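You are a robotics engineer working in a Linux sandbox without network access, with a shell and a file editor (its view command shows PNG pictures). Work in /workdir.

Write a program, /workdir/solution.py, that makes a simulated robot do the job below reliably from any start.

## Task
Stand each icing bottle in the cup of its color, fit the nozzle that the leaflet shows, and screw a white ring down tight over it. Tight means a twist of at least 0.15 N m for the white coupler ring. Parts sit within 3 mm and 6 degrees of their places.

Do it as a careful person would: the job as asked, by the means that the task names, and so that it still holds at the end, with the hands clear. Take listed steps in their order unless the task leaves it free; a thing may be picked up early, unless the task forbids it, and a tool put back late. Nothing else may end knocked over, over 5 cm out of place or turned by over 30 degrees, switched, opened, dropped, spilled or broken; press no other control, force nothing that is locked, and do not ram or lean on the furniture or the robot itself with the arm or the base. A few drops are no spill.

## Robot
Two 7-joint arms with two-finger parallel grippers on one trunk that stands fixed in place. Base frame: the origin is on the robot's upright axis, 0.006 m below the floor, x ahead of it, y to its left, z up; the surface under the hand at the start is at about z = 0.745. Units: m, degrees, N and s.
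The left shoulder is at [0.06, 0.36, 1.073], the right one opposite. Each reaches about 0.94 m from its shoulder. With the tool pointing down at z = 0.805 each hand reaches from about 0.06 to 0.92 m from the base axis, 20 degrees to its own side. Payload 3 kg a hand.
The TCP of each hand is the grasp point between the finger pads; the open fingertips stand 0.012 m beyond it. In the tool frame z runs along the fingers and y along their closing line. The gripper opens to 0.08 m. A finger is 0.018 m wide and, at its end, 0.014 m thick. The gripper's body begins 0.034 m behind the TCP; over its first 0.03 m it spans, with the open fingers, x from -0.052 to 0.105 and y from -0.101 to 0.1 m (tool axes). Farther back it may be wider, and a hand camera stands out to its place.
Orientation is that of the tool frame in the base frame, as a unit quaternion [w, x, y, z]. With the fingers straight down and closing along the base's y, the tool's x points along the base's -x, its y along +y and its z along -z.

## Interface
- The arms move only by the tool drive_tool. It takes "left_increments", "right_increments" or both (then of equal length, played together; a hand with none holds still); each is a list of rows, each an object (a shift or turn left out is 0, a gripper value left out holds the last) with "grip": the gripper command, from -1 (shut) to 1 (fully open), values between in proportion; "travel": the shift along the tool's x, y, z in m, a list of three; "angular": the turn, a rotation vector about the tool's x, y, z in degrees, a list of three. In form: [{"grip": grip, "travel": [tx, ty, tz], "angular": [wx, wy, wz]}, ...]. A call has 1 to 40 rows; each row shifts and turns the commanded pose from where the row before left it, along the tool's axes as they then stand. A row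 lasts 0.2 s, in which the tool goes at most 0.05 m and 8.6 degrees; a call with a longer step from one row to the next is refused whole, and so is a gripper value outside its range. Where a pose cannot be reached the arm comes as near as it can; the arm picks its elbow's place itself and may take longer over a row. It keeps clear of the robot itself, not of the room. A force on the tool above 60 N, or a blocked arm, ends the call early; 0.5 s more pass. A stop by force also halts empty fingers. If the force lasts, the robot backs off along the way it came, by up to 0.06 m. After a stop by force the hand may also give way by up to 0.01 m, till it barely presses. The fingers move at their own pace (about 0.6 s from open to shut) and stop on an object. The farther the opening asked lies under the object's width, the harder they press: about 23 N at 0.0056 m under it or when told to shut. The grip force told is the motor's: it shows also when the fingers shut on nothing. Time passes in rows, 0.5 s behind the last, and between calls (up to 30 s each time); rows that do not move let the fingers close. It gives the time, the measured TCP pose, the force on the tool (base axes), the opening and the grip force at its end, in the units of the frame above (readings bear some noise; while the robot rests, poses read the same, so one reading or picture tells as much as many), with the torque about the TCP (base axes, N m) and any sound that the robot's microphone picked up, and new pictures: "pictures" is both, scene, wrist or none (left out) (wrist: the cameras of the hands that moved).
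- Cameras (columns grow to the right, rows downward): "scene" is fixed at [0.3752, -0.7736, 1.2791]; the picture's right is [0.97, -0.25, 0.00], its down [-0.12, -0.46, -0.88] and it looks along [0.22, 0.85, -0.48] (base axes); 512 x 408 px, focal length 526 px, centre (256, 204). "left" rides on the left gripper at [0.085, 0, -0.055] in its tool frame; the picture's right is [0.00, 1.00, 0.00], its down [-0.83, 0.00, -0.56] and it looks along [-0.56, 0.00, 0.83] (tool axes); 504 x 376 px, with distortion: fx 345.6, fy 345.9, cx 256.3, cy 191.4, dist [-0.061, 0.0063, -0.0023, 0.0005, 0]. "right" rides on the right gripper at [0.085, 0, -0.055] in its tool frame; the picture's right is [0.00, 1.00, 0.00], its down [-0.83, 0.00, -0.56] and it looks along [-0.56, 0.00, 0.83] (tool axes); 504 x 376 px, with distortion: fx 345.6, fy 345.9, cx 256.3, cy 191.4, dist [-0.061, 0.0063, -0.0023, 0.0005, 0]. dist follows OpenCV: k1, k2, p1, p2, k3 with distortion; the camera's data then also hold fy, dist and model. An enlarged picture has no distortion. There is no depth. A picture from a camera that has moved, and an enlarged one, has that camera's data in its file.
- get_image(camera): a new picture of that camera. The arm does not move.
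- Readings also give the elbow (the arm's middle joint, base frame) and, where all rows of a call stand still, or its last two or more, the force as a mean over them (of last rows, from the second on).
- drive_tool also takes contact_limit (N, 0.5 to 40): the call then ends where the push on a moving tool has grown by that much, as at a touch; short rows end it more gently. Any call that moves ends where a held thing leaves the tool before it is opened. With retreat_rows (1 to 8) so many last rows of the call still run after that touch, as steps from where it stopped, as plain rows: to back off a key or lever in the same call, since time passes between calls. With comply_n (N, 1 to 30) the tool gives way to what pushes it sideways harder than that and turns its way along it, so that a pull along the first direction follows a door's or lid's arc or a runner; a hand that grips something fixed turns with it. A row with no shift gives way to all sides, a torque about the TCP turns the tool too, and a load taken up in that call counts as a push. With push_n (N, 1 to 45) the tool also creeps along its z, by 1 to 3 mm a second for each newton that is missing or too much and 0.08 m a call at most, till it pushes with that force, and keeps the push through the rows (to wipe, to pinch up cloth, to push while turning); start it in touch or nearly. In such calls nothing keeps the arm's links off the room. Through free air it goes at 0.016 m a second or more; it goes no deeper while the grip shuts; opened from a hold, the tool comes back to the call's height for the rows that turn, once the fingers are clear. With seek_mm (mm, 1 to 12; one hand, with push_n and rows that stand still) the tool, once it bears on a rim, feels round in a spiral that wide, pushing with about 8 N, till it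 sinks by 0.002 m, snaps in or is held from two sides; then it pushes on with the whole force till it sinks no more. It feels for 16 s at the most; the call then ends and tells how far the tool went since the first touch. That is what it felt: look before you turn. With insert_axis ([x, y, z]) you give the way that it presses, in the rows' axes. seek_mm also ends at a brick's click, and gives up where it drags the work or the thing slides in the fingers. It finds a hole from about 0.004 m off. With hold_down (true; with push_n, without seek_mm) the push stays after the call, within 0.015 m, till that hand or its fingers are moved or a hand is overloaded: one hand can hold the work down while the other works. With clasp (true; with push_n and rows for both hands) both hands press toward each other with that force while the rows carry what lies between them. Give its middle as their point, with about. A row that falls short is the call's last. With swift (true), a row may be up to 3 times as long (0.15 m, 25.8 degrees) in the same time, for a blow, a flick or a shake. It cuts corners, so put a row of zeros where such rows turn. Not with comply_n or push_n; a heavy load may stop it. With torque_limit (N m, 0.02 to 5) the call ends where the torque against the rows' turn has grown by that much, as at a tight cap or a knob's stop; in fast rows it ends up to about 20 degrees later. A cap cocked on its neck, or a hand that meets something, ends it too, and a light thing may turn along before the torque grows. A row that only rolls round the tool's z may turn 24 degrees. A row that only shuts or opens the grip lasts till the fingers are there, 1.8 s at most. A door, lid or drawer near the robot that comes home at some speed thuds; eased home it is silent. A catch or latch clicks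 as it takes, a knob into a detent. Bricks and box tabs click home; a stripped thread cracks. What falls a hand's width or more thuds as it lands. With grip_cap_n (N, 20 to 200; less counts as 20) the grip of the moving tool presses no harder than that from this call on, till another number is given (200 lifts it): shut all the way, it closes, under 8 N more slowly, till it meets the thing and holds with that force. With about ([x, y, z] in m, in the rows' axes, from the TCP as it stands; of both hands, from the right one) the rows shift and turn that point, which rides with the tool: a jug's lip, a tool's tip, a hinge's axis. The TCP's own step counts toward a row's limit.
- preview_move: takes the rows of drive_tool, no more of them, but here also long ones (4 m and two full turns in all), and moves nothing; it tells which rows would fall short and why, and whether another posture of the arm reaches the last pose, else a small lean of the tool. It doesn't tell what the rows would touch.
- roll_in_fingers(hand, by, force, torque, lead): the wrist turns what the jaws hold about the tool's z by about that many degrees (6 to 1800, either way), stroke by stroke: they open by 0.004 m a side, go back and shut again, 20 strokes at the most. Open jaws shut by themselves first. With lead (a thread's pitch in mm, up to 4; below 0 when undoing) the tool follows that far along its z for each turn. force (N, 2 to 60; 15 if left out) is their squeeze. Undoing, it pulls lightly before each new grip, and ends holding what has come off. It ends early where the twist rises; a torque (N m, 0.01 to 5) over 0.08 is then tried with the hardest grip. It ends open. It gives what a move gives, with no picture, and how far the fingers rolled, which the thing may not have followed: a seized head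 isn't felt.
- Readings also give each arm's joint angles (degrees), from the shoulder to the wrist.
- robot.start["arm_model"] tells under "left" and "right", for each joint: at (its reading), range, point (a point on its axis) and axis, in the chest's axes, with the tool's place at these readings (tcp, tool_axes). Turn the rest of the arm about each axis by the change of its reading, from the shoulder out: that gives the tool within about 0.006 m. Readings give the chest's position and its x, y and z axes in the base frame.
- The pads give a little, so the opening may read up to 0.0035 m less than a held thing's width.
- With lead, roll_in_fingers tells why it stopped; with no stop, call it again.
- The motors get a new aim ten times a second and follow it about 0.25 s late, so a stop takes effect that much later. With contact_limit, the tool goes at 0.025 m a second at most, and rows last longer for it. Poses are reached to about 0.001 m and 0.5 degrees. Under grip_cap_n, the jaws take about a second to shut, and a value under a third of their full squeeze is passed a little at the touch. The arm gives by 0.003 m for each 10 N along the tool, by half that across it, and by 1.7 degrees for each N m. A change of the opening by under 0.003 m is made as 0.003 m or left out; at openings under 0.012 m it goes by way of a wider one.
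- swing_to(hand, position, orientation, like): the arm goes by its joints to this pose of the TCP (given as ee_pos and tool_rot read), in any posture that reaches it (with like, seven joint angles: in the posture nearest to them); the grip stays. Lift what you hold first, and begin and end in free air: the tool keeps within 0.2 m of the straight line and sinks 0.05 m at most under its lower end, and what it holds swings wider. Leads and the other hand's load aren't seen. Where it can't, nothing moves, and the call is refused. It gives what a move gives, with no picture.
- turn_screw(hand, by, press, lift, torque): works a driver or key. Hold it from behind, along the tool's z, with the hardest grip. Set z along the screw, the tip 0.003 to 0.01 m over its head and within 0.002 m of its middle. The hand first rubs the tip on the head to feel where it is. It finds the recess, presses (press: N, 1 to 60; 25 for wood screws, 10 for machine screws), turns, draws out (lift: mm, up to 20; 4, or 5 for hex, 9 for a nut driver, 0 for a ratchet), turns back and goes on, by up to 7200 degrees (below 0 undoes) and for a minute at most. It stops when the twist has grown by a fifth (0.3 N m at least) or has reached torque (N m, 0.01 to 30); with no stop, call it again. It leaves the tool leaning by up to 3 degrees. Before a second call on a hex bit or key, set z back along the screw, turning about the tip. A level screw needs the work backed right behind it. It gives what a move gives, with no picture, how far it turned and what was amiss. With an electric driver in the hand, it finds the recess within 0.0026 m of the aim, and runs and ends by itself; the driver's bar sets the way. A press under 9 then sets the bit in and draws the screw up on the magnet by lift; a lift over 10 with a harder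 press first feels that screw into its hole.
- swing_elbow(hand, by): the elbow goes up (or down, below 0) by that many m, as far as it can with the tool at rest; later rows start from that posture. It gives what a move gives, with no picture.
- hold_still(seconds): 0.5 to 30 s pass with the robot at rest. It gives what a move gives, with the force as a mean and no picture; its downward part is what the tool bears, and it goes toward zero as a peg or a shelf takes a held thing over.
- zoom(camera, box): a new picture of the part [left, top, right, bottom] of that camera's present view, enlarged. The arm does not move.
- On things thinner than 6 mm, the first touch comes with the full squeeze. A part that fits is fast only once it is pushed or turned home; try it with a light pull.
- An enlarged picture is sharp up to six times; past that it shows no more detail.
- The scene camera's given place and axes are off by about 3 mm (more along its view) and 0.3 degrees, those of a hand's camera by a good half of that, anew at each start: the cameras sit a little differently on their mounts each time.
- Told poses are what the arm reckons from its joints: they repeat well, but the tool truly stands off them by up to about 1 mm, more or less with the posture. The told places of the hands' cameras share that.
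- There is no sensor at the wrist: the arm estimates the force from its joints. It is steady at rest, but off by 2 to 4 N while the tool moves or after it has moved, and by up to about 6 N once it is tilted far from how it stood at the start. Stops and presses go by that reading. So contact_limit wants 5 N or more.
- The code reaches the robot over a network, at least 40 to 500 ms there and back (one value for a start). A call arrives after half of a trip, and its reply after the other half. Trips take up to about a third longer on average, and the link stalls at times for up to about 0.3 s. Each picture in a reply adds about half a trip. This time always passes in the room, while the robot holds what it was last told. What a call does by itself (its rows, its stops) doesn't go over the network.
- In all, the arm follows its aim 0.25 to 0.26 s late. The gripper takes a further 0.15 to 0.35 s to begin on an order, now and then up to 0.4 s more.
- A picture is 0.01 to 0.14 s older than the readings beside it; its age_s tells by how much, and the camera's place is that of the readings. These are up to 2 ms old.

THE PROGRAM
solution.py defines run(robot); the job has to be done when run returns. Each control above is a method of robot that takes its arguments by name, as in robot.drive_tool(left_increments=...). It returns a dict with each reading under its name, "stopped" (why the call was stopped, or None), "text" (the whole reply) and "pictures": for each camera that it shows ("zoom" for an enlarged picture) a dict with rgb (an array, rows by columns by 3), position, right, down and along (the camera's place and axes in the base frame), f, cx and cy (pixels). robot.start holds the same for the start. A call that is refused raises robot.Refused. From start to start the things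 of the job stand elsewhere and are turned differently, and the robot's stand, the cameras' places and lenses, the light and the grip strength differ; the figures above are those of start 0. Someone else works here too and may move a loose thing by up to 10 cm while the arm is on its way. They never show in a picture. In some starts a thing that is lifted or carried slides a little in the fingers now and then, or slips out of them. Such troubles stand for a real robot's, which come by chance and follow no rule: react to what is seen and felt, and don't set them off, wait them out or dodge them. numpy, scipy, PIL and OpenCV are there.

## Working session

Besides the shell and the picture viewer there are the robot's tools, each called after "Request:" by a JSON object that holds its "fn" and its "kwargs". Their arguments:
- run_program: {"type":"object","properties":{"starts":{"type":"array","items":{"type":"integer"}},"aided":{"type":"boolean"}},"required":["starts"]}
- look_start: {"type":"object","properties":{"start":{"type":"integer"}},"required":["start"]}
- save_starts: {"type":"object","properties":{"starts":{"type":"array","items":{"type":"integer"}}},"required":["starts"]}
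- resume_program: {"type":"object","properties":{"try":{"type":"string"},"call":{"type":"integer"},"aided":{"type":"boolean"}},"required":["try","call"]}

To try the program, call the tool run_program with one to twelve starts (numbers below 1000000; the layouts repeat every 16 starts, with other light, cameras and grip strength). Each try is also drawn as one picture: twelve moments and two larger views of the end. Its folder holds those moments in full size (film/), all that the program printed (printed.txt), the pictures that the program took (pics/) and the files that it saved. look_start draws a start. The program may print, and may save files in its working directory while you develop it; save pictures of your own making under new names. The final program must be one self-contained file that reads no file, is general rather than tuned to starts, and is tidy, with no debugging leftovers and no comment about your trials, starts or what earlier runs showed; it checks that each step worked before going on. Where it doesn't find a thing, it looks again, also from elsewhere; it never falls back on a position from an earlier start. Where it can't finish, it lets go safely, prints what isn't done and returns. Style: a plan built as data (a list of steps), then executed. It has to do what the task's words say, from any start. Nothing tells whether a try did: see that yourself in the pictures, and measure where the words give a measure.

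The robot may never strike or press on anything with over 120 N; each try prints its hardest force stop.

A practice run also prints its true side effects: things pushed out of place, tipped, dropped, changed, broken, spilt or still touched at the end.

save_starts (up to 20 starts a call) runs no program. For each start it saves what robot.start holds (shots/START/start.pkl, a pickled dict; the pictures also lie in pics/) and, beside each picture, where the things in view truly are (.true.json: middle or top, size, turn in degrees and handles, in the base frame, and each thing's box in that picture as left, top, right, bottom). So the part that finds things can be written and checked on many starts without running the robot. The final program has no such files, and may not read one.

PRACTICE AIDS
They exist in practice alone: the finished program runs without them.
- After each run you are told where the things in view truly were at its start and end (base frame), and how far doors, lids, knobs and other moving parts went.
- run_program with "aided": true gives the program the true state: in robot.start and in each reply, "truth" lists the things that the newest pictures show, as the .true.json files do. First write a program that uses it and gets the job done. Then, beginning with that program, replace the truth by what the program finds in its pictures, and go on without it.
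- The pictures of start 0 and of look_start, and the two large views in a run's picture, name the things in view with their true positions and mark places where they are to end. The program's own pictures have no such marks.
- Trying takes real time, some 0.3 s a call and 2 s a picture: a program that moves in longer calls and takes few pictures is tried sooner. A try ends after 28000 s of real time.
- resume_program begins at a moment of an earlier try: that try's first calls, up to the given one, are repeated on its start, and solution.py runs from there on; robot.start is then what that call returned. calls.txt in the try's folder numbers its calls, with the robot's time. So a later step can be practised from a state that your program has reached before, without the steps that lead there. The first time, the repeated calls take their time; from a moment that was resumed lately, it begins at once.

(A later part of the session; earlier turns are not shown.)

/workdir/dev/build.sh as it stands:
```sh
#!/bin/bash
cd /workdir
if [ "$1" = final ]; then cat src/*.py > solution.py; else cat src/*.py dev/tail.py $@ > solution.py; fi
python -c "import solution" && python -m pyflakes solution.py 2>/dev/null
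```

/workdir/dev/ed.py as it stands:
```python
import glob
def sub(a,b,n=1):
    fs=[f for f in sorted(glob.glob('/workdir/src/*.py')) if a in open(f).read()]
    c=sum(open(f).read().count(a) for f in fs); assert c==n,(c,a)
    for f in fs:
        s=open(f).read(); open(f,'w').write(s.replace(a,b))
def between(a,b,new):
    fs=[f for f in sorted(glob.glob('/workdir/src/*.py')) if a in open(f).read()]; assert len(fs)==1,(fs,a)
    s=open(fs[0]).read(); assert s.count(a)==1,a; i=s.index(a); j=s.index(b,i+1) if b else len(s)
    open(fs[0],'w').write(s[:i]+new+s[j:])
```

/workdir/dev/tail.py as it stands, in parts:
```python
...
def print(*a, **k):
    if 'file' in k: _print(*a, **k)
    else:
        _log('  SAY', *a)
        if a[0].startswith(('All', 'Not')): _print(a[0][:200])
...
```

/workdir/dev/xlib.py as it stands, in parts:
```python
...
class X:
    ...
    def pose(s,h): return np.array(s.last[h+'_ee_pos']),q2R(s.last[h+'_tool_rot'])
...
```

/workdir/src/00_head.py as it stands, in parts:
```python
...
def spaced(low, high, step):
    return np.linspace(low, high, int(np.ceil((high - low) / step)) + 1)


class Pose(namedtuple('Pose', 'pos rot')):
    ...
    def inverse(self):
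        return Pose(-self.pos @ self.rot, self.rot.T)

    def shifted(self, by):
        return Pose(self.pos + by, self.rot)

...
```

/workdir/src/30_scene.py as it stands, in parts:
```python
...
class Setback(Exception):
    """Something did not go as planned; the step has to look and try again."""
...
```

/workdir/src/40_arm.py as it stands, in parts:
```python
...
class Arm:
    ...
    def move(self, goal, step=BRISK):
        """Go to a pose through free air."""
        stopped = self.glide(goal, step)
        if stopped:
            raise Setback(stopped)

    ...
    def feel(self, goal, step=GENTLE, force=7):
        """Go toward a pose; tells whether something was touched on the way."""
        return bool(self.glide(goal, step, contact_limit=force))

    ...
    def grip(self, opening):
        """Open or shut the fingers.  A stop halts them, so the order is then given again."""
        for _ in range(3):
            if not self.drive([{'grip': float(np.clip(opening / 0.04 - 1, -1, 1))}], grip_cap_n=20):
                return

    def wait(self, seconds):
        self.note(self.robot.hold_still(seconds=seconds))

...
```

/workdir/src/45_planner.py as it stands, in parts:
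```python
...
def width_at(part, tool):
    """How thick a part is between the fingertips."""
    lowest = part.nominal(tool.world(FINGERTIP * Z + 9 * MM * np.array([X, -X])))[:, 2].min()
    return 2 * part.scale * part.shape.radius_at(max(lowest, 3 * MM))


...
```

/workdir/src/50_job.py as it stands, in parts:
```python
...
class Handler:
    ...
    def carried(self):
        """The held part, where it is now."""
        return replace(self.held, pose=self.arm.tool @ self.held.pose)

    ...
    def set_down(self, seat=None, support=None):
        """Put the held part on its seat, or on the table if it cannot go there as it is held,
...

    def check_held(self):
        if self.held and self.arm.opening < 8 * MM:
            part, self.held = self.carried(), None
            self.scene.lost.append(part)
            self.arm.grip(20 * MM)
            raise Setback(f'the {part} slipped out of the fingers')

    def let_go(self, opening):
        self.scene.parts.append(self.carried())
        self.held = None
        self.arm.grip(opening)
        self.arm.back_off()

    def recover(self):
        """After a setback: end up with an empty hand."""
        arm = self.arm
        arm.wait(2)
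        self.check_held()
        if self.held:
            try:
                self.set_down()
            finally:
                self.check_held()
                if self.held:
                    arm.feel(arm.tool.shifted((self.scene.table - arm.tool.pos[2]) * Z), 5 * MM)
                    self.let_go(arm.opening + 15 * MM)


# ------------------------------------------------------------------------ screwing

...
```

Request:
{"fn": "resume_program", "kwargs": {"try": "037_start201", "call": 178}}

```text
start 201: the program ran to its end; ended at 315 s after 3 calls; force stops 0; side effects: none; picture: runs/040_start201/film.png
truly, at the start (base frame, m): pink icing bottle middle [0.622, 0.295, 0.779], turned -134.0 degrees; gold star nozzle middle [0.412, -0.178, 0.757], turned 34.0 degrees; yellow icing bottle middle [0.754, -0.03, 0.779], turned -18.0 degrees; silver round nozzle middle [0.716, -0.379, 0.757], turned -111.0 degrees; green icing bottle middle [0.745, 0.241, 0.779], turned 107.0 degrees; blue ribbon nozzle middle [0.821, -0.269, 0.757], turned 2.0 degrees; white coupler ring middle [0.756, 0.052, 0.743], turned 150.0 degrees; white coupler ring middle [0.637, -0.162, 0.743], turned 22.0 degrees; white coupler ring middle [0.539, -0.189, 0.743], turned -87.0 degrees; nozzle peg board middle [0.722, -0.181, 0.744], turned -89.0 degrees
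truly, at the end (base frame, m): pink icing bottle middle [0.625, 0.155, 0.783], turned -150.0 degrees; gold star nozzle middle [0.412, -0.178, 0.757], turned 34.0 degrees; yellow icing bottle middle [0.627, 0.068, 0.783], turned -3.0 degrees; silver round nozzle middle [0.716, -0.379, 0.757], turned -111.0 degrees; green icing bottle middle [0.686, 0.277, 0.779], turned 115.0 degrees; blue ribbon nozzle middle [0.821, -0.269, 0.757], turned 2.0 degrees; white coupler ring middle [0.756, 0.052, 0.743], turned 150.0 degrees; white coupler ring middle [0.637, -0.162, 0.743], turned 22.0 degrees; white coupler ring middle [0.539, -0.189, 0.743], turned -87.0 degrees; leaflet middle [0.932, 0.018, 0.874], turned -91.0 degrees
311.3 0.0347 0.0 [1.3, 0.0, -2.1] [0.7071, 0.2822, 0.9124] stopped in row 3 (left hand): the held thing left the tool; the commanded pose is now the measured one
312.7 0.0 16.0 [1.1, -0.1, -1.6] [0.7071, 0.2822, 0.9128] None
314.6 0.0 16.4 [1.1, -0.1, -1.6] [0.7071, 0.2822, 0.9128] None
```

```bash
cd /workdir; cat > solution.py <<'E'
def run(robot):
    def show(r): print(r['clock'], r['left_gripper_width'], r['left_grip_force'], r['left_contact_force'], r['left_ee_pos'], r['stopped'])
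    show(robot.drive_tool(left_increments=[{'travel': [0, 0, -0.006]}] * 20))
    show(robot.hold_still(seconds=0.5))
    show(robot.hold_still(seconds=1))
E
```

```text
(no output)
```

Request:
{"fn": "resume_program", "kwargs": {"try": "037_start201", "call": 178}}

```text
start 201: the program ran to its end; ended at 315 s after 3 calls; force stops 0; side effects: ib bottle2 is still touched; picture: runs/041_start201/film.png
truly, at the start (base frame, m): pink icing bottle middle [0.622, 0.295, 0.779], turned -134.0 degrees; gold star nozzle middle [0.412, -0.178, 0.757], turned 34.0 degrees; yellow icing bottle middle [0.754, -0.03, 0.779], turned -18.0 degrees; silver round nozzle middle [0.716, -0.379, 0.757], turned -111.0 degrees; green icing bottle middle [0.745, 0.241, 0.779], turned 107.0 degrees; blue ribbon nozzle middle [0.821, -0.269, 0.757], turned 2.0 degrees; white coupler ring middle [0.756, 0.052, 0.743], turned 150.0 degrees; white coupler ring middle [0.637, -0.162, 0.743], turned 22.0 degrees; white coupler ring middle [0.539, -0.189, 0.743], turned -87.0 degrees; nozzle peg board middle [0.722, -0.181, 0.744], turned -89.0 degrees
truly, at the end (base frame, m): pink icing bottle middle [0.625, 0.155, 0.783], turned -150.0 degrees; gold star nozzle middle [0.412, -0.178, 0.757], turned 34.0 degrees; yellow icing bottle middle [0.627, 0.068, 0.783], turned -3.0 degrees; silver round nozzle middle [0.716, -0.379, 0.757], turned -111.0 degrees; green icing bottle middle [0.698, 0.279, 0.779], turned 116.0 degrees; blue ribbon nozzle middle [0.821, -0.269, 0.757], turned 2.0 degrees; white coupler ring middle [0.756, 0.052, 0.743], turned 150.0 degrees; white coupler ring middle [0.637, -0.162, 0.743], turned 22.0 degrees; white coupler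 ring middle [0.539, -0.189, 0.743], turned -87.0 degrees; leaflet middle [0.932, 0.018, 0.874], turned -91.0 degrees
311.7 0.0371 0.1 [1.0, 0.8, -1.8] [0.7071, 0.2816, 0.8271] stopped in row 6 (left hand): the held thing left the tool; the commanded pose is now the measured one
313.1 0.0184 17.7 [0.6, 0.6, -1.8] [0.7072, 0.2817, 0.8272] None
314.9 0.0184 17.6 [0.6, 0.6, -1.8] [0.7072, 0.2817, 0.8272] None
```

```bash
cd /workdir/dev; python - <<'E'
from ed import *
between("    def check_held(self):","    def let_go(",'''    def check_held(self):
        """Tell from the opening whether the held part has slid down to a thinner place, or slipped out."""
        if not self.held:
            return
        arm, part = self.arm, self.carried()
        for drop in spaced(0, 45 * MM, 3 * MM):
            slid = replace(part, pose=part.pose.shifted(-drop * Z))
            if arm.opening > max(width_at(slid, arm.tool) - 7 * MM, 8 * MM):
                self.held = replace(slid, pose=arm.tool.inverse() @ slid.pose)
                return
        self.held = None
        self.scene.lost.append(part)
        arm.grip(arm.opening + 20 * MM)
        raise Setback(f'the {part} slipped out of the fingers')

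''')
between("    def recover(self):","# ------------------------------------------------------------------------ screwing",'''    def recover(self):
        """After a setback: end up with an empty hand."""
        arm = self.arm
        arm.wait(2)
        self.check_held()
        try:
            if self.held and self.carried().bottom > self.scene.table + 10 * MM:
                self.set_down()
        finally:
            self.check_held()
            if self.held:
                arm.feel(arm.tool.shifted((self.scene.table - self.carried().bottom - 5 * MM) * Z))
                self.let_go(arm.opening + 15 * MM)


''')
E
cat > e_neck.py <<'E'
_mp = make_plan
def make_plan(job): return _mp(job)[:8]
_pick = Job.pick_up; _ups = {'pink bottle': (35, 0), 'yellow bottle': (24, 60), 'green bottle': (37, 50), 'gold nozzle': (24, 40)}
def _pu(s, part, hold):
    _pick(s, part, hold)
    if str(part) in _ups:
        up, lift = _ups.pop(str(part)); a = s.arm
        a.grip(hold.opening); a.move(a.tool.shifted(up * MM * Z)); a.grip(0)
        if lift: a.move(a.tool.shifted(lift * MM * Z))
        raise Setback('test')
Job.pick_up = _pu
E
cd ..; dev/build.sh dev/e_neck.py
```

```text
(no output)
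```

Request:
{"fn": "run_program", "kwargs": {"starts": [203,205], "aided": true}}

```text
start 203: the program ran to its end; ended at 484 s after 305 calls; force stops 0; side effects: none; picture: runs/042_start203/film.png
truly, at the start (base frame, m): pink icing bottle middle [0.519, 0.208, 0.786], turned 108.0 degrees; gold star nozzle middle [0.56, -0.085, 0.764], turned -17.0 degrees; yellow icing bottle middle [0.609, 0.195, 0.786], turned 128.0 degrees; silver round nozzle middle [0.47, -0.221, 0.764], turned 79.0 degrees; green icing bottle middle [0.747, 0.038, 0.786], turned 125.0 degrees; blue ribbon nozzle middle [0.861, -0.197, 0.774], turned -37.0 degrees; white coupler ring middle [0.553, -0.265, 0.751], turned -94.0 degrees; white coupler ring middle [0.685, -0.214, 0.751], turned -134.0 degrees; white coupler ring middle [0.604, -0.425, 0.751], turned -120.0 degrees; leaflet middle [0.925, 0.092, 0.876], turned -85.0 degrees; nozzle peg board middle [0.84, -0.257, 0.752], turned -84.0 degrees
truly, at the end (base frame, m): pink icing bottle middle [0.656, 0.089, 0.79], turned 108.0 degrees; gold star nozzle middle [0.656, 0.088, 0.845], turned -16.0 degrees; yellow icing bottle middle [0.669, 0.004, 0.79], turned 98.0 degrees; silver round nozzle middle [0.47, -0.221, 0.764], turned 79.0 degrees; green icing bottle middle [0.68, -0.08, 0.79], turned 126.0 degrees; blue ribbon nozzle middle [0.861, -0.197, 0.774], turned -37.0 degrees; white coupler ring middle [0.553, -0.265, 0.751], turned -94.0 degrees; white coupler ring middle [0.685, -0.214, 0.751], turned -134.0 degrees; white coupler ring middle [0.604, -0.425, 0.751], turned -120.0 degrees
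All done.

start 205: the program ran to its end; ended at 428 s after 301 calls; force stops 0; side effects: none; picture: runs/042_start205/film.png
truly, at the start (base frame, m): pink icing bottle middle [0.758, 0.171, 0.783], turned -14.0 degrees; gold star nozzle middle [0.42, -0.051, 0.761], turned -139.0 degrees; yellow icing bottle middle [0.767, 0.263, 0.783], turned 10.0 degrees; silver round nozzle middle [0.804, -0.26, 0.761], turned 26.0 degrees; green icing bottle middle [0.452, 0.237, 0.783], turned 96.0 degrees; blue ribbon nozzle middle [0.526, -0.371, 0.761], turned -165.0 degrees; white coupler ring middle [0.565, -0.269, 0.749], turned -124.0 degrees; white coupler ring middle [0.531, -0.195, 0.749], turned -83.0 degrees; white coupler ring middle [0.516, 0.015, 0.749], turned 2.0 degrees; nozzle peg board middle [0.72, -0.211, 0.75], turned -93.0 degrees
truly, at the end (base frame, m): pink icing bottle middle [0.648, 0.126, 0.787], turned -30.0 degrees; gold star nozzle middle [0.648, 0.126, 0.841], turned -107.0 degrees; yellow icing bottle middle [0.644, 0.043, 0.787], turned -5.0 degrees; silver round nozzle middle [0.804, -0.26, 0.761], turned 26.0 degrees; green icing bottle middle [0.639, -0.04, 0.787], turned 81.0 degrees; blue ribbon nozzle middle [0.526, -0.371, 0.761], turned -165.0 degrees; white coupler ring middle [0.565, -0.269, 0.749], turned -124.0 degrees; white coupler ring middle [0.531, -0.195, 0.749], turned -83.0 degrees; white coupler ring middle [0.516, 0.015, 0.749], turned 2.0 degrees
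All done.
```

```bash
cd /workdir; for r in runs/042*; do grep -v "^ *[0-9]* *[0-9.]* *[0-9]*     \(drive\|hold\|swing\|pic\)" $r/log.txt | grep -v "seen\|has \|inhand\|PICK\|SAY" | cut -c1-130 | tail -42; echo; done
```

```text
   2    0.0     0 == survey
  32   36.3     7   table 0.7431 scale 0.994 [array([-0.6, -0.7,  0.7]), array([0.2, 0. , 2. ])]
  32   36.3     7 == read_leaflet
  34   46.6     7   leaflet {'pink': 'gold', 'yellow': 'silver', 'green': 'blue'}
  34   46.6     7 == take_stock
  46   66.1    10   walled []
  46   66.1    10 == fit bottle pink
  67  104.9    10   SETBACK test
  67  104.9    10 == recover
  71  111.8    10 == fit bottle pink
  84  131.0    10   PUT left cost 0.02 pitch 0 lean 0 twist -69 open 76 at [656.9  89.  801.9] tilt 0
  92  145.1    11   lower 1.0 aim [-0.4 -0.5] end [-0.3 -0.1  1. ]
  99  154.6    11 == fit bottle yellow
 117  184.2    11   SETBACK test
 117  184.2    11 == recover
 118  187.0    12   PUT left cost 3.00 pitch 0 lean 0 twist -63 open 61 at [585.  191.9 815.7] tilt 0
 129  201.8    12   lower 6.3 aim [ 0.6 -0.2] end [ 1.1 -0.5  6.3]
 135  210.3    12 == fit bottle yellow
 150  232.2    12   PUT left cost 0.04 pitch 0 lean 0 twist -45 open 76 at [669.6   3.8 801.9] tilt 0
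 158  247.3    13   lower 1.2 aim [-1.6 -0.2] end [-0.4 -0.   1.2]
 165  256.6    13 == fit bottle green
 185  291.4    14   SETBACK test
 185  291.4    14 == recover
 186  294.2    14   PUT left cost 3.02 pitch 0 lean 0 twist -93 open 45 at [556.6  40.2 833.6] tilt 0
 195  310.9    14   lower 1.4 aim [0.3 0.9] end [ 0.3 -0.7  1.4]
 201  319.8    14 == fit bottle green
 218  349.9    15   PUT right cost 0.07 pitch 0 lean 0 twist 24 open 76 at [680.  -80.  801.8] tilt 0
 226  364.3    15   lower -0.2 aim [-0.1  0.4] end [ 0.7  0.8 -0.2]
 233  374.1    15 == fit nozzle pink
 257  411.1    16   SETBACK test
 257  411.1    16 == recover
 258  413.8    16   PUT right cost 3.00 pitch 0 lean 0 twist 45 open 50 at [568.2 -63.9 770. ] tilt 0
 262  419.6    16   lower 11.1 aim [ 0.3 -0.2] end [ 1.3  0.3 11.1]
 272  432.1    17 == fit nozzle pink
 290  456.6    17   PUT right cost 1.19 pitch 0 lean 0 twist 52 open 52 at [656.4  88.4 838.6] tilt 0
 297  466.9    17   lower -0.3 aim [-0.6  0.9] end [ 0.7  0.6 -0.3]
 305  484.1    18 == end

   2    0.0     0 == survey
  32   34.4     7   table 0.7402 scale 0.973 [array([-1.1,  0.1,  0.5]), array([-0.2,  1.3,  1.2])]
  32   34.4     7 == read_leaflet
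  36   46.7     7   leaflet {'pink': 'gold', 'yellow': 'silver', 'green': 'blue'}
  36   46.7     7 == take_stock
  45   61.1     9   walled []
  45   61.1     9 == fit bottle pink
  51   74.8    12   LOST 21 pink bottle [757.1 172.4 783.2] t0 m0.80 err[ 30.1 -41.6   0.2]/0
  51   74.8    12 == fit bottle pink
  51   74.8    12 == search ['pink']
  58   87.2    13   NEW 24 pink bottle [727.5 215.4 782.2] t0 m0.75 err[ 0.5  1.4 -0.8]/0
  74  112.7    13   SETBACK test
  74  112.7    13 == recover
  78  119.1    13 == fit bottle pink
  91  136.8    14   PUT left cost 0.01 pitch 0 lean 0 twist 38 open 75 at [648.  126.  797.1] tilt 0
 101  150.2    14   lower 0.6 aim [0.2 0.1] end [-0.6  0.3  0.6]
 108  159.1    14 == fit bottle yellow
 125  184.4    15   SETBACK test
 125  184.4    15 == recover
 126  187.1    15   PUT left cost 3.01 pitch 0 lean 0 twist 33 open 62 at [620.  243.8 811. ] tilt 0
 137  200.7    15   lower 6.3 aim [-0.2  0.4] end [-0.2 -0.3  6.3]
 143  208.8    15 == fit bottle yellow
 156  226.1    16   PUT left cost 0.00 pitch 0 lean 0 twist 31 open 75 at [643.3  42.9 797. ] tilt 0
 164  239.8    16   lower 0.7 aim [ 0.1 -0.9] end [0.2 0.2 0.7]
 171  248.8    16 == fit bottle green
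 188  274.1    17   SETBACK test
 188  274.1    17 == recover
 189  276.8    17   PUT left cost 3.00 pitch 0 lean 0 twist 58 open 45 at [472.  236.2 828.8] tilt 0
 197  286.6    17   lower 1.1 aim [-0.4 -0.4] end [ 0.6 -0.5  1.1]
 203  294.2    17 == fit bottle green
 216  311.8    18   PUT left cost 0.01 pitch 0 lean 0 twist 55 open 75 at [640.1 -40.3 796.8] tilt 0
 224  327.0    18   lower 0.5 aim [-0.7 -0.1] end [-0.2  0.5  0.5]
 231  335.8    18 == fit nozzle pink
 253  366.0    19   SETBACK test
 253  366.0    19 == recover
 254  368.6    19   PUT left cost 3.00 pitch 0 lean 0 twist 58 open 50 at [419.8 -24.1 766.9] tilt 0
 258  373.9    19   lower 11.4 aim [-0.5 -0.7] end [-0.  -0.3 11.4]
 268  385.1    19 == fit nozzle pink
 286  406.7    20   PUT left cost 1.20 pitch 0 lean 0 twist 53 open 51 at [647.9 127.2 834.2] tilt 0
 293  416.2    20   lower -1.1 aim [-0.8 -0.2] end [ 0.6 -0.6 -1.1]
 301  428.1    21 == end
```

```bash
cd /workdir; dev/build.sh final; cp solution.py dev/solution_043.py; awk 'length>110' solution.py | wc -l; wc -l solution.py; tail -5 solution.py
```

```text
0
1861 solution.py
            if setback:
                attempt('empty the hand', job.recover)
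    for arm in job.arms:
        attempt('clear the hands', partial(job.park, arm))
    print('Not done: ' + '; '.join(undone()) if undone() else 'All done.')
```

Request:
{"fn": "run_program", "kwargs": {"starts": [212,213,214,215,216,217,218,219,220,221,222,223]}}

```text
start 212: the program ran to its end; ended at 1044 s after 771 calls; force stops 0; side effects: none; picture: runs/043_start212/film.png
truly, at the start (base frame, m): pink icing bottle middle [0.656, 0.157, 0.789], turned -40.0 degrees; gold star nozzle middle [0.729, -0.074, 0.768], turned 118.0 degrees; yellow icing bottle middle [0.714, -0.189, 0.789], turned -37.0 degrees; silver round nozzle middle [0.548, -0.401, 0.768], turned -179.0 degrees; green icing bottle middle [0.553, 0.052, 0.789], turned 53.0 degrees; blue ribbon nozzle middle [0.407, -0.183, 0.768], turned -155.0 degrees; white coupler ring middle [0.823, -0.406, 0.755], turned -27.0 degrees; white coupler ring middle [0.463, -0.488, 0.755], turned 91.0 degrees; white coupler ring middle [0.487, -0.385, 0.755], turned -145.0 degrees; nozzle peg board middle [0.69, -0.351, 0.756], turned -93.0 degrees
truly, at the end (base frame, m): pink icing bottle middle [0.616, -0.015, 0.793], turned -116.0 degrees; gold star nozzle middle [0.615, -0.014, 0.847], turned 76.0 degrees; yellow icing bottle middle [0.612, -0.098, 0.793], turned -165.0 degrees; silver round nozzle middle [0.612, -0.097, 0.847], turned -169.0 degrees; green icing bottle middle [0.608, -0.181, 0.793], turned 47.0 degrees; blue ribbon nozzle middle [0.607, -0.181, 0.847], turned -157.0 degrees; white coupler ring middle [0.612, -0.098, 0.824], turned -6.0 degrees; white coupler ring middle [0.608, -0.181, 0.824], turned -172.0 degrees; white coupler ring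 middle [0.616, -0.015, 0.824], turned -111.0 degrees
stand the yellow bottle in its cup: stopped in row 1 (right hand): the held thing left the tool; the commanded pose is now the measured one
empty the hand: the yellow bottle slipped out of the fingers
fit the nozzle on the yellow bottle: stopped in row 4 (right hand): the held thing left the tool; the commanded pose is now the measured one
empty the hand: the silver nozzle slipped out of the fingers
the ring on the pink bottle took 0.27 N m
the ring on the yellow bottle took 0.32 N m
the ring on the green bottle took 0.33 N m
All done.

start 213: the program ran to its end; ended at 1267 s after 811 calls; force stops 0; side effects: none; picture: runs/043_start213/film.png
truly, at the start (base frame, m): pink icing bottle middle [0.413, 0.174, 0.78], turned -124.0 degrees; gold star nozzle middle [0.653, 0.061, 0.758], turned 85.0 degrees; yellow icing bottle middle [0.467, 0.429, 0.78], turned 96.0 degrees; silver round nozzle middle [0.407, -0.014, 0.758], turned -60.0 degrees; green icing bottle middle [0.565, 0.4, 0.78], turned -142.0 degrees; blue ribbon nozzle middle [0.662, -0.082, 0.768], turned 52.0 degrees; white coupler ring middle [0.51, -0.221, 0.745], turned 23.0 degrees; white coupler ring middle [0.512, -0.311, 0.745], turned 157.0 degrees; white coupler ring middle [0.616, -0.378, 0.745], turned 12.0 degrees; nozzle peg board middle [0.684, -0.108, 0.746], turned -85.0 degrees
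truly, at the end (base frame, m): pink icing bottle middle [0.566, 0.151, 0.784], turned -57.0 degrees; gold star nozzle middle [0.566, 0.152, 0.84], turned 151.0 degrees; yellow icing bottle middle [0.57, 0.065, 0.784], turned 74.0 degrees; silver round nozzle middle [0.57, 0.064, 0.84], turned -76.0 degrees; green icing bottle middle [0.573, -0.02, 0.784], turned 94.0 degrees; blue ribbon nozzle middle [0.574, -0.02, 0.84], turned -52.0 degrees; white coupler ring middle [0.566, 0.151, 0.816], turned 144.0 degrees; white coupler ring middle [0.57, 0.065, 0.816], turned 169.0 degrees; white coupler ring middle [0.573, -0.02, 0.816], turned -42.0 degrees
the ring on the pink bottle took 0.31 N m
the ring on the yellow bottle took 0.41 N m
the ring on the green bottle took 0.34 N m
All done.

start 214: the program ran to its end; ended at 1230 s after 905 calls; force stops 0; side effects: none; picture: runs/043_start214/film.png
truly, at the start (base frame, m): pink icing bottle middle [0.614, 0.333, 0.787], turned -142.0 degrees; gold star nozzle middle [0.663, -0.205, 0.763], turned 18.0 degrees; yellow icing bottle middle [0.711, 0.266, 0.787], turned -151.0 degrees; silver round nozzle middle [0.738, 0.151, 0.763], turned -144.0 degrees; green icing bottle middle [0.513, 0.22, 0.787], turned 118.0 degrees; blue ribbon nozzle middle [0.854, -0.08, 0.763], turned 83.0 degrees; white coupler ring middle [0.555, -0.033, 0.749], turned 122.0 degrees; white coupler ring middle [0.816, 0.036, 0.749], turned -109.0 degrees; white coupler ring middle [0.602, -0.272, 0.749], turned -119.0 degrees
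truly, at the end (base frame, m): pink icing bottle middle [0.636, 0.182, 0.791], turned 56.0 degrees; gold star nozzle middle [0.636, 0.182, 0.85], turned -78.0 degrees; yellow icing bottle middle [0.658, 0.093, 0.791], turned -117.0 degrees; silver round nozzle middle [0.658, 0.094, 0.85], turned -78.0 degrees; green icing bottle middle [0.682, 0.005, 0.791], turned -167.0 degrees; blue ribbon nozzle middle [0.683, 0.005, 0.85], turned 162.0 degrees; white coupler ring middle [0.636, 0.182, 0.825], turned 88.0 degrees; white coupler ring middle [0.658, 0.093, 0.825], turned -6.0 degrees; white coupler ring middle [0.682, 0.005, 0.825], turned 127.0 degrees
fit the nozzle on the green bottle: the blue nozzle is no longer where it was
the ring on the pink bottle took 0.31 N m
the ring on the yellow bottle took 0.40 N m
the ring on the green bottle took 0.42 N m
All done.

start 215: the program ran to its end; ended at 1992 s after 1370 calls; force stops 0; side effects: none; picture: runs/043_start215/film.png
truly, at the start (base frame, m): pink icing bottle middle [0.448, 0.348, 0.781], turned -123.0 degrees; gold star nozzle middle [0.805, 0.194, 0.757], turned -135.0 degrees; yellow icing bottle middle [0.725, 0.298, 0.781], turned -6.0 degrees; silver round nozzle middle [0.77, -0.158, 0.757], turned 149.0 degrees; green icing bottle middle [0.695, 0.376, 0.781], turned -172.0 degrees; blue ribbon nozzle middle [0.707, -0.165, 0.757], turned -41.0 degrees; white coupler ring middle [0.798, 0.041, 0.743], turned -32.0 degrees; white coupler ring middle [0.586, 0.019, 0.743], turned 102.0 degrees; white coupler ring middle [0.675, -0.319, 0.743], turned -148.0 degrees
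truly, at the end (base frame, m): pink icing bottle middle [0.657, 0.194, 0.785], turned -51.0 degrees; gold star nozzle middle [0.657, 0.193, 0.844], turned -49.0 degrees; yellow icing bottle middle [0.68, 0.105, 0.785], turned 3.0 degrees; silver round nozzle middle [0.68, 0.105, 0.844], turned 128.0 degrees; green icing bottle middle [0.702, 0.018, 0.785], turned -40.0 degrees; blue ribbon nozzle middle [0.702, 0.018, 0.844], turned 135.0 degrees; white coupler ring middle [0.657, 0.194, 0.819], turned -120.0 degrees; white coupler ring middle [0.68, 0.105, 0.832], turned -22.0 degrees; white coupler ring middle [0.702, 0.018, 0.819], turned -144.0 degrees
stand the yellow bottle in its cup: the yellow bottle slipped out of the fingers
put a ring on the pink bottle: stopped in row 4 (left hand): the held thing left the tool; the commanded pose is now the measured one
empty the hand: the white ring slipped out of the fingers
the ring on the pink bottle took 0.36 N m
the ring on the yellow bottle took 0.41 N m
screw the ring on the yellow bottle tight: the ring did not go down its thread
the ring on the yellow bottle took 0.32 N m
screw the ring on the yellow bottle tight: the ring did not go down its thread
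the ring on the green bottle took 0.37 N m
the ring on the yellow bottle took 0.31 N m
screw the ring on the yellow bottle tight: the ring did not go down its thread
the ring on the yellow bottle took 0.35 N m
screw the ring on the yellow bottle tight: the ring did not go down its thread
the ring on the yellow bottle took 0.27 N m
screw the ring on the yellow bottle tight: the ring did not go down its thread
the ring on the yellow bottle took 0.27 N m
screw the ring on the yellow bottle tight: the ring did not go down its thread
Not done: screw the ring on the yellow bottle tight

start 216: the program ran to its end; ended at 1177 s after 829 calls; force stops 0; side effects: none; picture: runs/043_start216/film.png
truly, at the start (base frame, m): pink icing bottle middle [0.563, 0.409, 0.788], turned 150.0 degrees; gold star nozzle middle [0.811, -0.106, 0.767], turned -170.0 degrees; yellow icing bottle middle [0.425, 0.002, 0.788], turned -105.0 degrees; silver round nozzle middle [0.496, -0.174, 0.767], turned -119.0 degrees; green icing bottle middle [0.642, 0.192, 0.788], turned -5.0 degrees; blue ribbon nozzle middle [0.586, -0.015, 0.771], turned -79.0 degrees; white coupler ring middle [0.525, -0.251, 0.754], turned 11.0 degrees; white coupler ring middle [0.56, -0.152, 0.754], turned -86.0 degrees; white coupler ring middle [0.556, -0.366, 0.754], turned 108.0 degrees; nozzle peg board middle [0.649, -0.211, 0.755], turned -88.0 degrees; leaflet middle [0.865, 0.148, 0.87], turned -104.0 degrees
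truly, at the end (base frame, m): pink icing bottle middle [0.546, 0.117, 0.792], turned -124.0 degrees; gold star nozzle middle [0.545, 0.117, 0.845], turned -30.0 degrees; yellow icing bottle middle [0.55, 0.035, 0.792], turned 43.0 degrees; silver round nozzle middle [0.55, 0.034, 0.845], turned 6.0 degrees; green icing bottle middle [0.552, -0.047, 0.792], turned 145.0 degrees; blue ribbon nozzle middle [0.552, -0.046, 0.845], turned 56.0 degrees; white coupler ring middle [0.55, 0.035, 0.822], turned 135.0 degrees; white coupler ring middle [0.546, 0.117, 0.822], turned -13.0 degrees; white coupler ring middle [0.552, -0.047, 0.822], turned -144.0 degrees
the ring on the pink bottle took 0.20 N m
the ring on the yellow bottle took 0.27 N m
put a ring on the green bottle: the fingers missed the white ring
the ring on the green bottle took 0.31 N m
All done.

start 217: the program ran to its end; ended at 8432 s after 4011 calls; force stops 0; side effects: none; picture: runs/043_start217/film.png
truly, at the start (base frame, m): pink icing bottle middle [0.622, 0.295, 0.779], turned -134.0 degrees; gold star nozzle middle [0.412, -0.178, 0.757], turned 34.0 degrees; yellow icing bottle middle [0.754, -0.03, 0.779], turned -18.0 degrees; silver round nozzle middle [0.716, -0.379, 0.757], turned -111.0 degrees; green icing bottle middle [0.745, 0.241, 0.779], turned 107.0 degrees; blue ribbon nozzle middle [0.821, -0.269, 0.757], turned 2.0 degrees; white coupler ring middle [0.756, 0.052, 0.743], turned 150.0 degrees; white coupler ring middle [0.637, -0.162, 0.743], turned 22.0 degrees; white coupler ring middle [0.539, -0.189, 0.743], turned -87.0 degrees; nozzle peg board middle [0.722, -0.181, 0.744], turned -89.0 degrees; leaflet middle [0.932, 0.018, 0.874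], turned -91.0 degrees
truly, at the end (base frame, m): pink icing bottle middle [0.524, 0.2, 0.779], turned -129.0 degrees; gold star nozzle middle [0.412, -0.178, 0.757], turned 34.0 degrees; yellow icing bottle middle [0.478, 0.036, 0.779], turned -4.0 degrees; silver round nozzle middle [0.716, -0.379, 0.757], turned -111.0 degrees; green icing bottle middle [0.527, -0.073, 0.779], turned 97.0 degrees; blue ribbon nozzle middle [0.821, -0.269, 0.757], turned 2.0 degrees; white coupler ring middle [0.756, 0.052, 0.743], turned 150.0 degrees; white coupler ring middle [0.637, -0.162, 0.743], turned 22.0 degrees; white coupler ring middle [0.539, -0.189, 0.743], turned -87.0 degrees
stand the green bottle in its cup: no green part is to be seen
Not done: stand the pink bottle in its cup; stand the yellow bottle in its cup; stand the green bottle in its cup; fit the nozzle on the pink bottle; fit the nozzle on the yellow bottle; fit the nozzle on the green bottle; put a ring on the pink bottle; screw the ring on the pink bottle tight; put a ring on the yellow bottle; screw the ring on the yellow bottle tight; put a ring on the green bottle; screw the ring on the green bottle tight

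start 218: the program ran to its end; ended at 1626 s after 808 calls; force stops 1, the hardest at 60 N; side effects: none; picture: runs/043_start218/film.png
truly, at the start (base frame, m): pink icing bottle middle [0.715, 0.115, 0.782], turned -22.0 degrees; gold star nozzle middle [0.685, -0.193, 0.763], turned 25.0 degrees; yellow icing bottle middle [0.527, 0.336, 0.782], turned -174.0 degrees; silver round nozzle middle [0.655, -0.107, 0.764], turned -115.0 degrees; green icing bottle middle [0.779, -0.078, 0.782], turned 86.0 degrees; blue ribbon nozzle middle [0.746, -0.449, 0.76], turned 109.0 degrees; white coupler ring middle [0.78, 0.002, 0.747], turned -1.0 degrees; white coupler ring middle [0.554, -0.177, 0.747], turned -114.0 degrees; white coupler ring middle [0.551, -0.311, 0.747], turned -53.0 degrees; nozzle peg board middle [0.779, -0.26, 0.748], turned -81.0 degrees
truly, at the end (base frame, m): pink icing bottle middle [0.636, 0.057, 0.786], turned -47.0 degrees; gold star nozzle middle [0.636, 0.057, 0.842], turned 18.0 degrees; yellow icing bottle middle [0.65, -0.028, 0.786], turned -158.0 degrees; silver round nozzle middle [0.659, -0.123, 0.764], turned -74.0 degrees; green icing bottle middle [0.518, -0.084, 0.782], turned -12.0 degrees; blue ribbon nozzle middle [0.746, -0.449, 0.76], turned 109.0 degrees; white coupler ring middle [0.636, 0.057, 0.818], turned 35.0 degrees; white coupler ring middle [0.554, -0.177, 0.747], turned -114.0 degrees; white coupler ring middle [0.551, -0.311, 0.747], turned -53.0 degrees
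clear the caddy: the fingers missed the silver nozzle
clear the caddy: there is no room to take what is in the way
fit the nozzle on the yellow bottle: there is no room to take the silver nozzle
the ring on the pink bottle took 0.22 N m
clear the caddy: there is no room to take what is in the way
stand the green bottle in its cup: the silver nozzle is in the way
fit the nozzle on the yellow bottle: there is no room to take the silver nozzle
clear the caddy: there is no room to take what is in the way
stand the green bottle in its cup: the silver nozzle is in the way
fit the nozzle on the yellow bottle: there is no room to take the silver nozzle
Not done: clear the caddy; stand the green bottle in its cup; fit the nozzle on the yellow bottle; fit the nozzle on the green bottle; put a ring on the yellow bottle; screw the ring on the yellow bottle tight; put a ring on the green bottle; screw the ring on the green bottle tight

start 219: the program ran to its end; ended at 1188 s after 716 calls; force stops 0; side effects: none; picture: runs/043_start219/film.png
truly, at the start (base frame, m): pink icing bottle middle [0.519, 0.208, 0.786], turned 108.0 degrees; gold star nozzle middle [0.56, -0.085, 0.764], turned -17.0 degrees; yellow icing bottle middle [0.609, 0.195, 0.786], turned 128.0 degrees; silver round nozzle middle [0.47, -0.221, 0.764], turned 79.0 degrees; green icing bottle middle [0.747, 0.039, 0.786], turned 125.0 degrees; blue ribbon nozzle middle [0.861, -0.197, 0.774], turned -37.0 degrees; white coupler ring middle [0.553, -0.265, 0.751], turned -94.0 degrees; white coupler ring middle [0.685, -0.214, 0.751], turned -134.0 degrees; white coupler ring middle [0.604, -0.425, 0.751], turned -120.0 degrees; leaflet middle [0.925, 0.092, 0.876], turned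 -85.0 degrees; nozzle peg board middle [0.84, -0.257, 0.752], turned -84.0 degrees
truly, at the end (base frame, m): pink icing bottle middle [0.656, 0.089, 0.79], turned -53.0 degrees; gold star nozzle middle [0.656, 0.089, 0.845], turned -135.0 degrees; yellow icing bottle middle [0.669, 0.005, 0.79], turned -33.0 degrees; silver round nozzle middle [0.669, 0.005, 0.845], turned -83.0 degrees; green icing bottle middle [0.681, -0.078, 0.79], turned -73.0 degrees; blue ribbon nozzle middle [0.682, -0.078, 0.845], turned -104.0 degrees; white coupler ring middle [0.669, 0.005, 0.821], turned -86.0 degrees; white coupler ring middle [0.656, 0.089, 0.821], turned -113.0 degrees; white coupler ring middle [0.681, -0.078, 0.821], turned -107.0 degrees
the ring on the pink bottle took 0.20 N m
the ring on the yellow bottle took 0.24 N m
the ring on the green bottle took 0.19 N m
All done.

start 220: the program ran to its end; ended at 1211 s after 919 calls; force stops 0; side effects: none; picture: runs/043_start220/film.png
truly, at the start (base frame, m): pink icing bottle middle [0.466, 0.201, 0.776], turned -61.0 degrees; gold star nozzle middle [0.469, -0.258, 0.754], turned 90.0 degrees; yellow icing bottle middle [0.675, -0.112, 0.776], turned -93.0 degrees; silver round nozzle middle [0.405, -0.139, 0.754], turned -160.0 degrees; green icing bottle middle [0.639, 0.133, 0.776], turned -40.0 degrees; blue ribbon nozzle middle [0.533, -0.344, 0.744], turned 73.0 degrees; white coupler ring middle [0.524, -0.578, 0.741], turned -123.0 degrees; white coupler ring middle [0.787, -0.46, 0.741], turned 48.0 degrees; nozzle peg board middle [0.606, -0.369, 0.742], turned -107.0 degrees; leaflet middle [0.873, -0.154, 0.876], turned -105.0 degrees
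truly, at the end (base frame, m): pink icing bottle middle [0.557, -0.028, 0.78], turned -158.0 degrees; gold star nozzle middle [0.557, -0.028, 0.836], turned 38.0 degrees; yellow icing bottle middle [0.556, -0.114, 0.78], turned 180.0 degrees; silver round nozzle middle [0.556, -0.113, 0.836], turned 143.0 degrees; green icing bottle middle [0.555, -0.2, 0.78], turned 151.0 degrees; blue ribbon nozzle middle [0.555, -0.2, 0.836], turned 150.0 degrees; white coupler ring middle [0.557, -0.028, 0.812], turned 17.0 degrees; white coupler ring middle [0.555, -0.2, 0.812], turned 162.0 degrees; white coupler ring middle [0.556, -0.114, 0.812], turned 70.0 degrees
fit the nozzle on the pink bottle: the gold nozzle is no longer where it was
the ring on the pink bottle took 0.23 N m
the ring on the yellow bottle took 0.24 N m
the ring on the green bottle took 0.27 N m
All done.

start 221: the program ran to its end; ended at 1430 s after 974 calls; force stops 0; side effects: none; picture: runs/043_start221/film.png
truly, at the start (base frame, m): pink icing bottle middle [0.758, 0.171, 0.783], turned -14.0 degrees; gold star nozzle middle [0.42, -0.051, 0.761], turned -139.0 degrees; yellow icing bottle middle [0.767, 0.263, 0.783], turned 10.0 degrees; silver round nozzle middle [0.804, -0.26, 0.761], turned 26.0 degrees; green icing bottle middle [0.452, 0.237, 0.783], turned 96.0 degrees; blue ribbon nozzle middle [0.526, -0.371, 0.761], turned -165.0 degrees; white coupler ring middle [0.565, -0.269, 0.749], turned -124.0 degrees; white coupler ring middle [0.531, -0.195, 0.749], turned -83.0 degrees; white coupler ring middle [0.516, 0.015, 0.749], turned 2.0 degrees; nozzle peg board middle [0.72, -0.211, 0.75], turned -93.0 degrees
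truly, at the end (base frame, m): pink icing bottle middle [0.648, 0.126, 0.787], turned 173.0 degrees; gold star nozzle middle [0.648, 0.125, 0.841], turned 83.0 degrees; yellow icing bottle middle [0.643, 0.043, 0.787], turned 155.0 degrees; silver round nozzle middle [0.643, 0.043, 0.841], turned 173.0 degrees; green icing bottle middle [0.639, -0.039, 0.787], turned 17.0 degrees; blue ribbon nozzle middle [0.639, -0.039, 0.841], turned 140.0 degrees; white coupler ring middle [0.639, -0.039, 0.818], turned -33.0 degrees; white coupler ring middle [0.643, 0.043, 0.818], turned -176.0 degrees; white coupler ring middle [0.648, 0.126, 0.818], turned -4.0 degrees
the ring on the pink bottle took 0.31 N m
the ring on the yellow bottle took 0.34 N m
put a ring on the green bottle: the white ring is no longer where it was
the ring on the green bottle took 0.35 N m
All done.

start 222: the program ran to its end; ended at 1060 s after 809 calls; force stops 0; side effects: none; picture: runs/043_start222/film.png
truly, at the start (base frame, m): pink icing bottle middle [0.718, -0.018, 0.776], turned -67.0 degrees; gold star nozzle middle [0.714, -0.232, 0.754], turned 137.0 degrees; yellow icing bottle middle [0.498, 0.122, 0.776], turned -7.0 degrees; silver round nozzle middle [0.389, -0.323, 0.754], turned 21.0 degrees; green icing bottle middle [0.704, -0.158, 0.776], turned 68.0 degrees; blue ribbon nozzle middle [0.709, -0.298, 0.754], turned -177.0 degrees; white coupler ring middle [0.454, -0.148, 0.741], turned 71.0 degrees; white coupler ring middle [0.476, -0.397, 0.741], turned 46.0 degrees; white coupler ring middle [0.582, -0.607, 0.741], turned -69.0 degrees; nozzle peg board middle [0.631, -0.392, 0.742], turned -97.0 degrees
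truly, at the end (base frame, m): pink icing bottle middle [0.585, -0.045, 0.781], turned -149.0 degrees; gold star nozzle middle [0.585, -0.046, 0.837], turned 73.0 degrees; yellow icing bottle middle [0.573, -0.132, 0.781], turned -48.0 degrees; silver round nozzle middle [0.573, -0.132, 0.837], turned -22.0 degrees; green icing bottle middle [0.562, -0.219, 0.781], turned -3.0 degrees; blue ribbon nozzle middle [0.563, -0.219, 0.837], turned 147.0 degrees; white coupler ring middle [0.585, -0.045, 0.813], turned -162.0 degrees; white coupler ring middle [0.573, -0.132, 0.813], turned -153.0 degrees; white coupler ring middle [0.562, -0.219, 0.813], turned 114.0 degrees
the ring on the pink bottle took 0.28 N m
the ring on the yellow bottle took 0.32 N m
the ring on the green bottle took 0.31 N m
All done.

start 223: the program ran to its end; ended at 1425 s after 991 calls; force stops 0; side effects: none; picture: runs/043_start223/film.png
truly, at the start (base frame, m): pink icing bottle middle [0.671, 0.326, 0.787], turned 30.0 degrees; gold star nozzle middle [0.48, -0.162, 0.763], turned -21.0 degrees; yellow icing bottle middle [0.74, 0.031, 0.787], turned -49.0 degrees; silver round nozzle middle [0.855, -0.243, 0.763], turned 82.0 degrees; green icing bottle middle [0.482, 0.043, 0.787], turned -31.0 degrees; blue ribbon nozzle middle [0.455, -0.057, 0.763], turned -36.0 degrees; white coupler ring middle [0.87, -0.148, 0.749], turned -133.0 degrees; white coupler ring middle [0.642, -0.227, 0.749], turned -109.0 degrees; white coupler ring middle [0.524, -0.257, 0.749], turned 105.0 degrees; nozzle peg board middle [0.725, -0.127, 0.75], turned -86.0 degrees; leaflet middle [0.95, 0.136, 0.869], turned -102.0 degrees
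truly, at the end (base frame, m): pink icing bottle middle [0.614, 0.207, 0.791], turned 8.0 degrees; gold star nozzle middle [0.614, 0.207, 0.85], turned 0.0 degrees; yellow icing bottle middle [0.619, 0.116, 0.791], turned 97.0 degrees; silver round nozzle middle [0.619, 0.115, 0.85], turned -161.0 degrees; green icing bottle middle [0.624, 0.025, 0.791], turned 100.0 degrees; blue ribbon nozzle middle [0.625, 0.025, 0.85], turned 127.0 degrees; white coupler ring middle [0.619, 0.116, 0.825], turned 2.0 degrees; white coupler ring middle [0.614, 0.207, 0.825], turned -143.0 degrees; white coupler ring middle [0.624, 0.025, 0.825], turned -180.0 degrees
the ring on the pink bottle took 0.13 N m
screw the ring on the pink bottle tight: the ring may not be tight yet
the ring on the pink bottle took 0.33 N m
the ring on the yellow bottle took 0.27 N m
the ring on the green bottle took 0.26 N m
All done.
```

View /workdir/runs/043_start217/film.png

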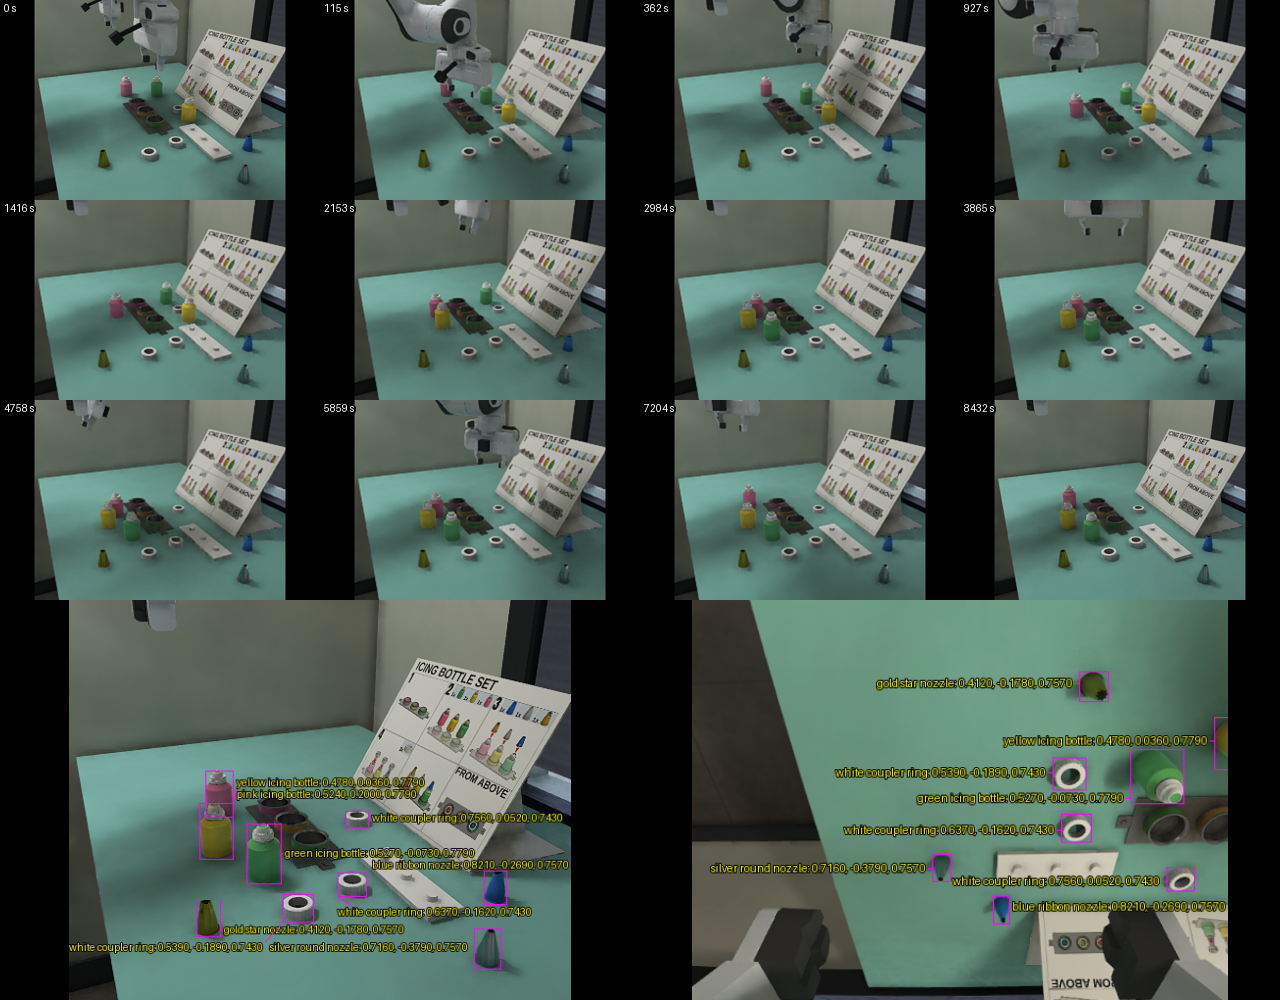

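```bash
cd /workdir; cmp solution.py dev/solution_043.py && echo same; ls runs/043_start217/pics | wc -l; cat runs/043_start217/pics/$(ls runs/043_start217/pics | grep json | sed -n 6p) | head -c 900; echo; sed -n 1,110p runs/043_start217/calls.txt | awk '{printf "%s:%s:%s ", $1,$2,substr($4,1,5)}'
```

```text
same
3014
{"position": [0.4017, 0.3091, 1.143], "right": [0.008, 0.9908, 0.1356], "down": [0.9773, -0.0364, 0.2086], "along": [0.2116, 0.1309, -0.9686], "f": 345.6, "cx": 256.3, "cy": 191.4, "fy": 345.9, "dist": [-0.061, 0.0063, -0.0023, 0.0005, 0], "model": "radial", "age_s": 0.022}
1:0.1:get_i 2:0.3:get_i 3:1.5:drive 4:3.7:swing 5:4.7:drive 6:6.9:swing 7:8.1:drive 8:8.2:get_i 9:9.6:drive 10:9.6:get_i 11:11.9:drive 12:12.0:get_i 13:14.4:drive 14:14.5:get_i 15:16.0:drive 16:16.1:get_i 17:17.4:drive 18:17.5:get_i 19:18.7:drive 20:20.9:swing 21:22.5:drive 22:22.6:get_i 23:24.1:drive 24:24.2:get_i 25:26.4:drive 26:26.5:get_i 27:28.8:drive 28:28.9:get_i 29:30.4:drive 30:30.6:get_i 31:32.8:drive 32:32.9:get_i 33:40.1:drive 34:43.1:drive 35:44.8:drive 36:44.9:get_i 37:46.4:drive 38:46.5:get_i 39:50.9:drive 40:51.0:get_i 41:52.5:swing 42:54.4:drive 43:58.0:swing 44:60.6:drive 45:60.7:get_i 46:65.0:drive 47:65.1:get_i 48:69.2:swing 49:71.0:drive 50:75.1:swing 51:77.3:drive 52:77.5:get_i 53:81.8:drive 54:81.8:get_i 55:86.8:drive 56:86.9:get_i 57:91.2:drive 58:91.3:get_i 59:100.1:drive 60:100.2:get_i 61:105.4:drive 62:105.5:get_i 63:107.8:drive 64:107.9:get_i 65:114.8:drive 66:114.9:get_i 67:119.2:drive 68:119.3:get_i 69:127.8:swing 70:131.5:drive 71:131.6:get_i 72:135.3:drive 73:135.5:get_i 74:142.0:drive 75:142.1:get_i 76:157.1:drive 77:157.2:get_i 78:161.5:drive 79:161.7:get_i 80:167.9:drive 81:168.7:drive 82:168.8:get_i 83:169.7:drive 84:173.9:drive 85:174.7:drive 86:174.8:get_i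 87:180.7:drive 88:186.5:drive 89:186.6:get_i 90:192.5:drive 91:192.6:get_i 92:202.8:drive 93:207.1:swing 94:208.9:drive 95:209.0:get_i 96:210.3:drive 97:210.4:get_i 98:211.9:drive 99:212.0:get_i 100:213.7:drive 101:213.8:get_i 102:215.4:drive 103:215.5:get_i 104:216.8:drive 105:216.9:get_i 106:218.8:drive 107:221.0:swing 108:222.8:drive 109:224.0:drive 110:224.1:get_i 
```

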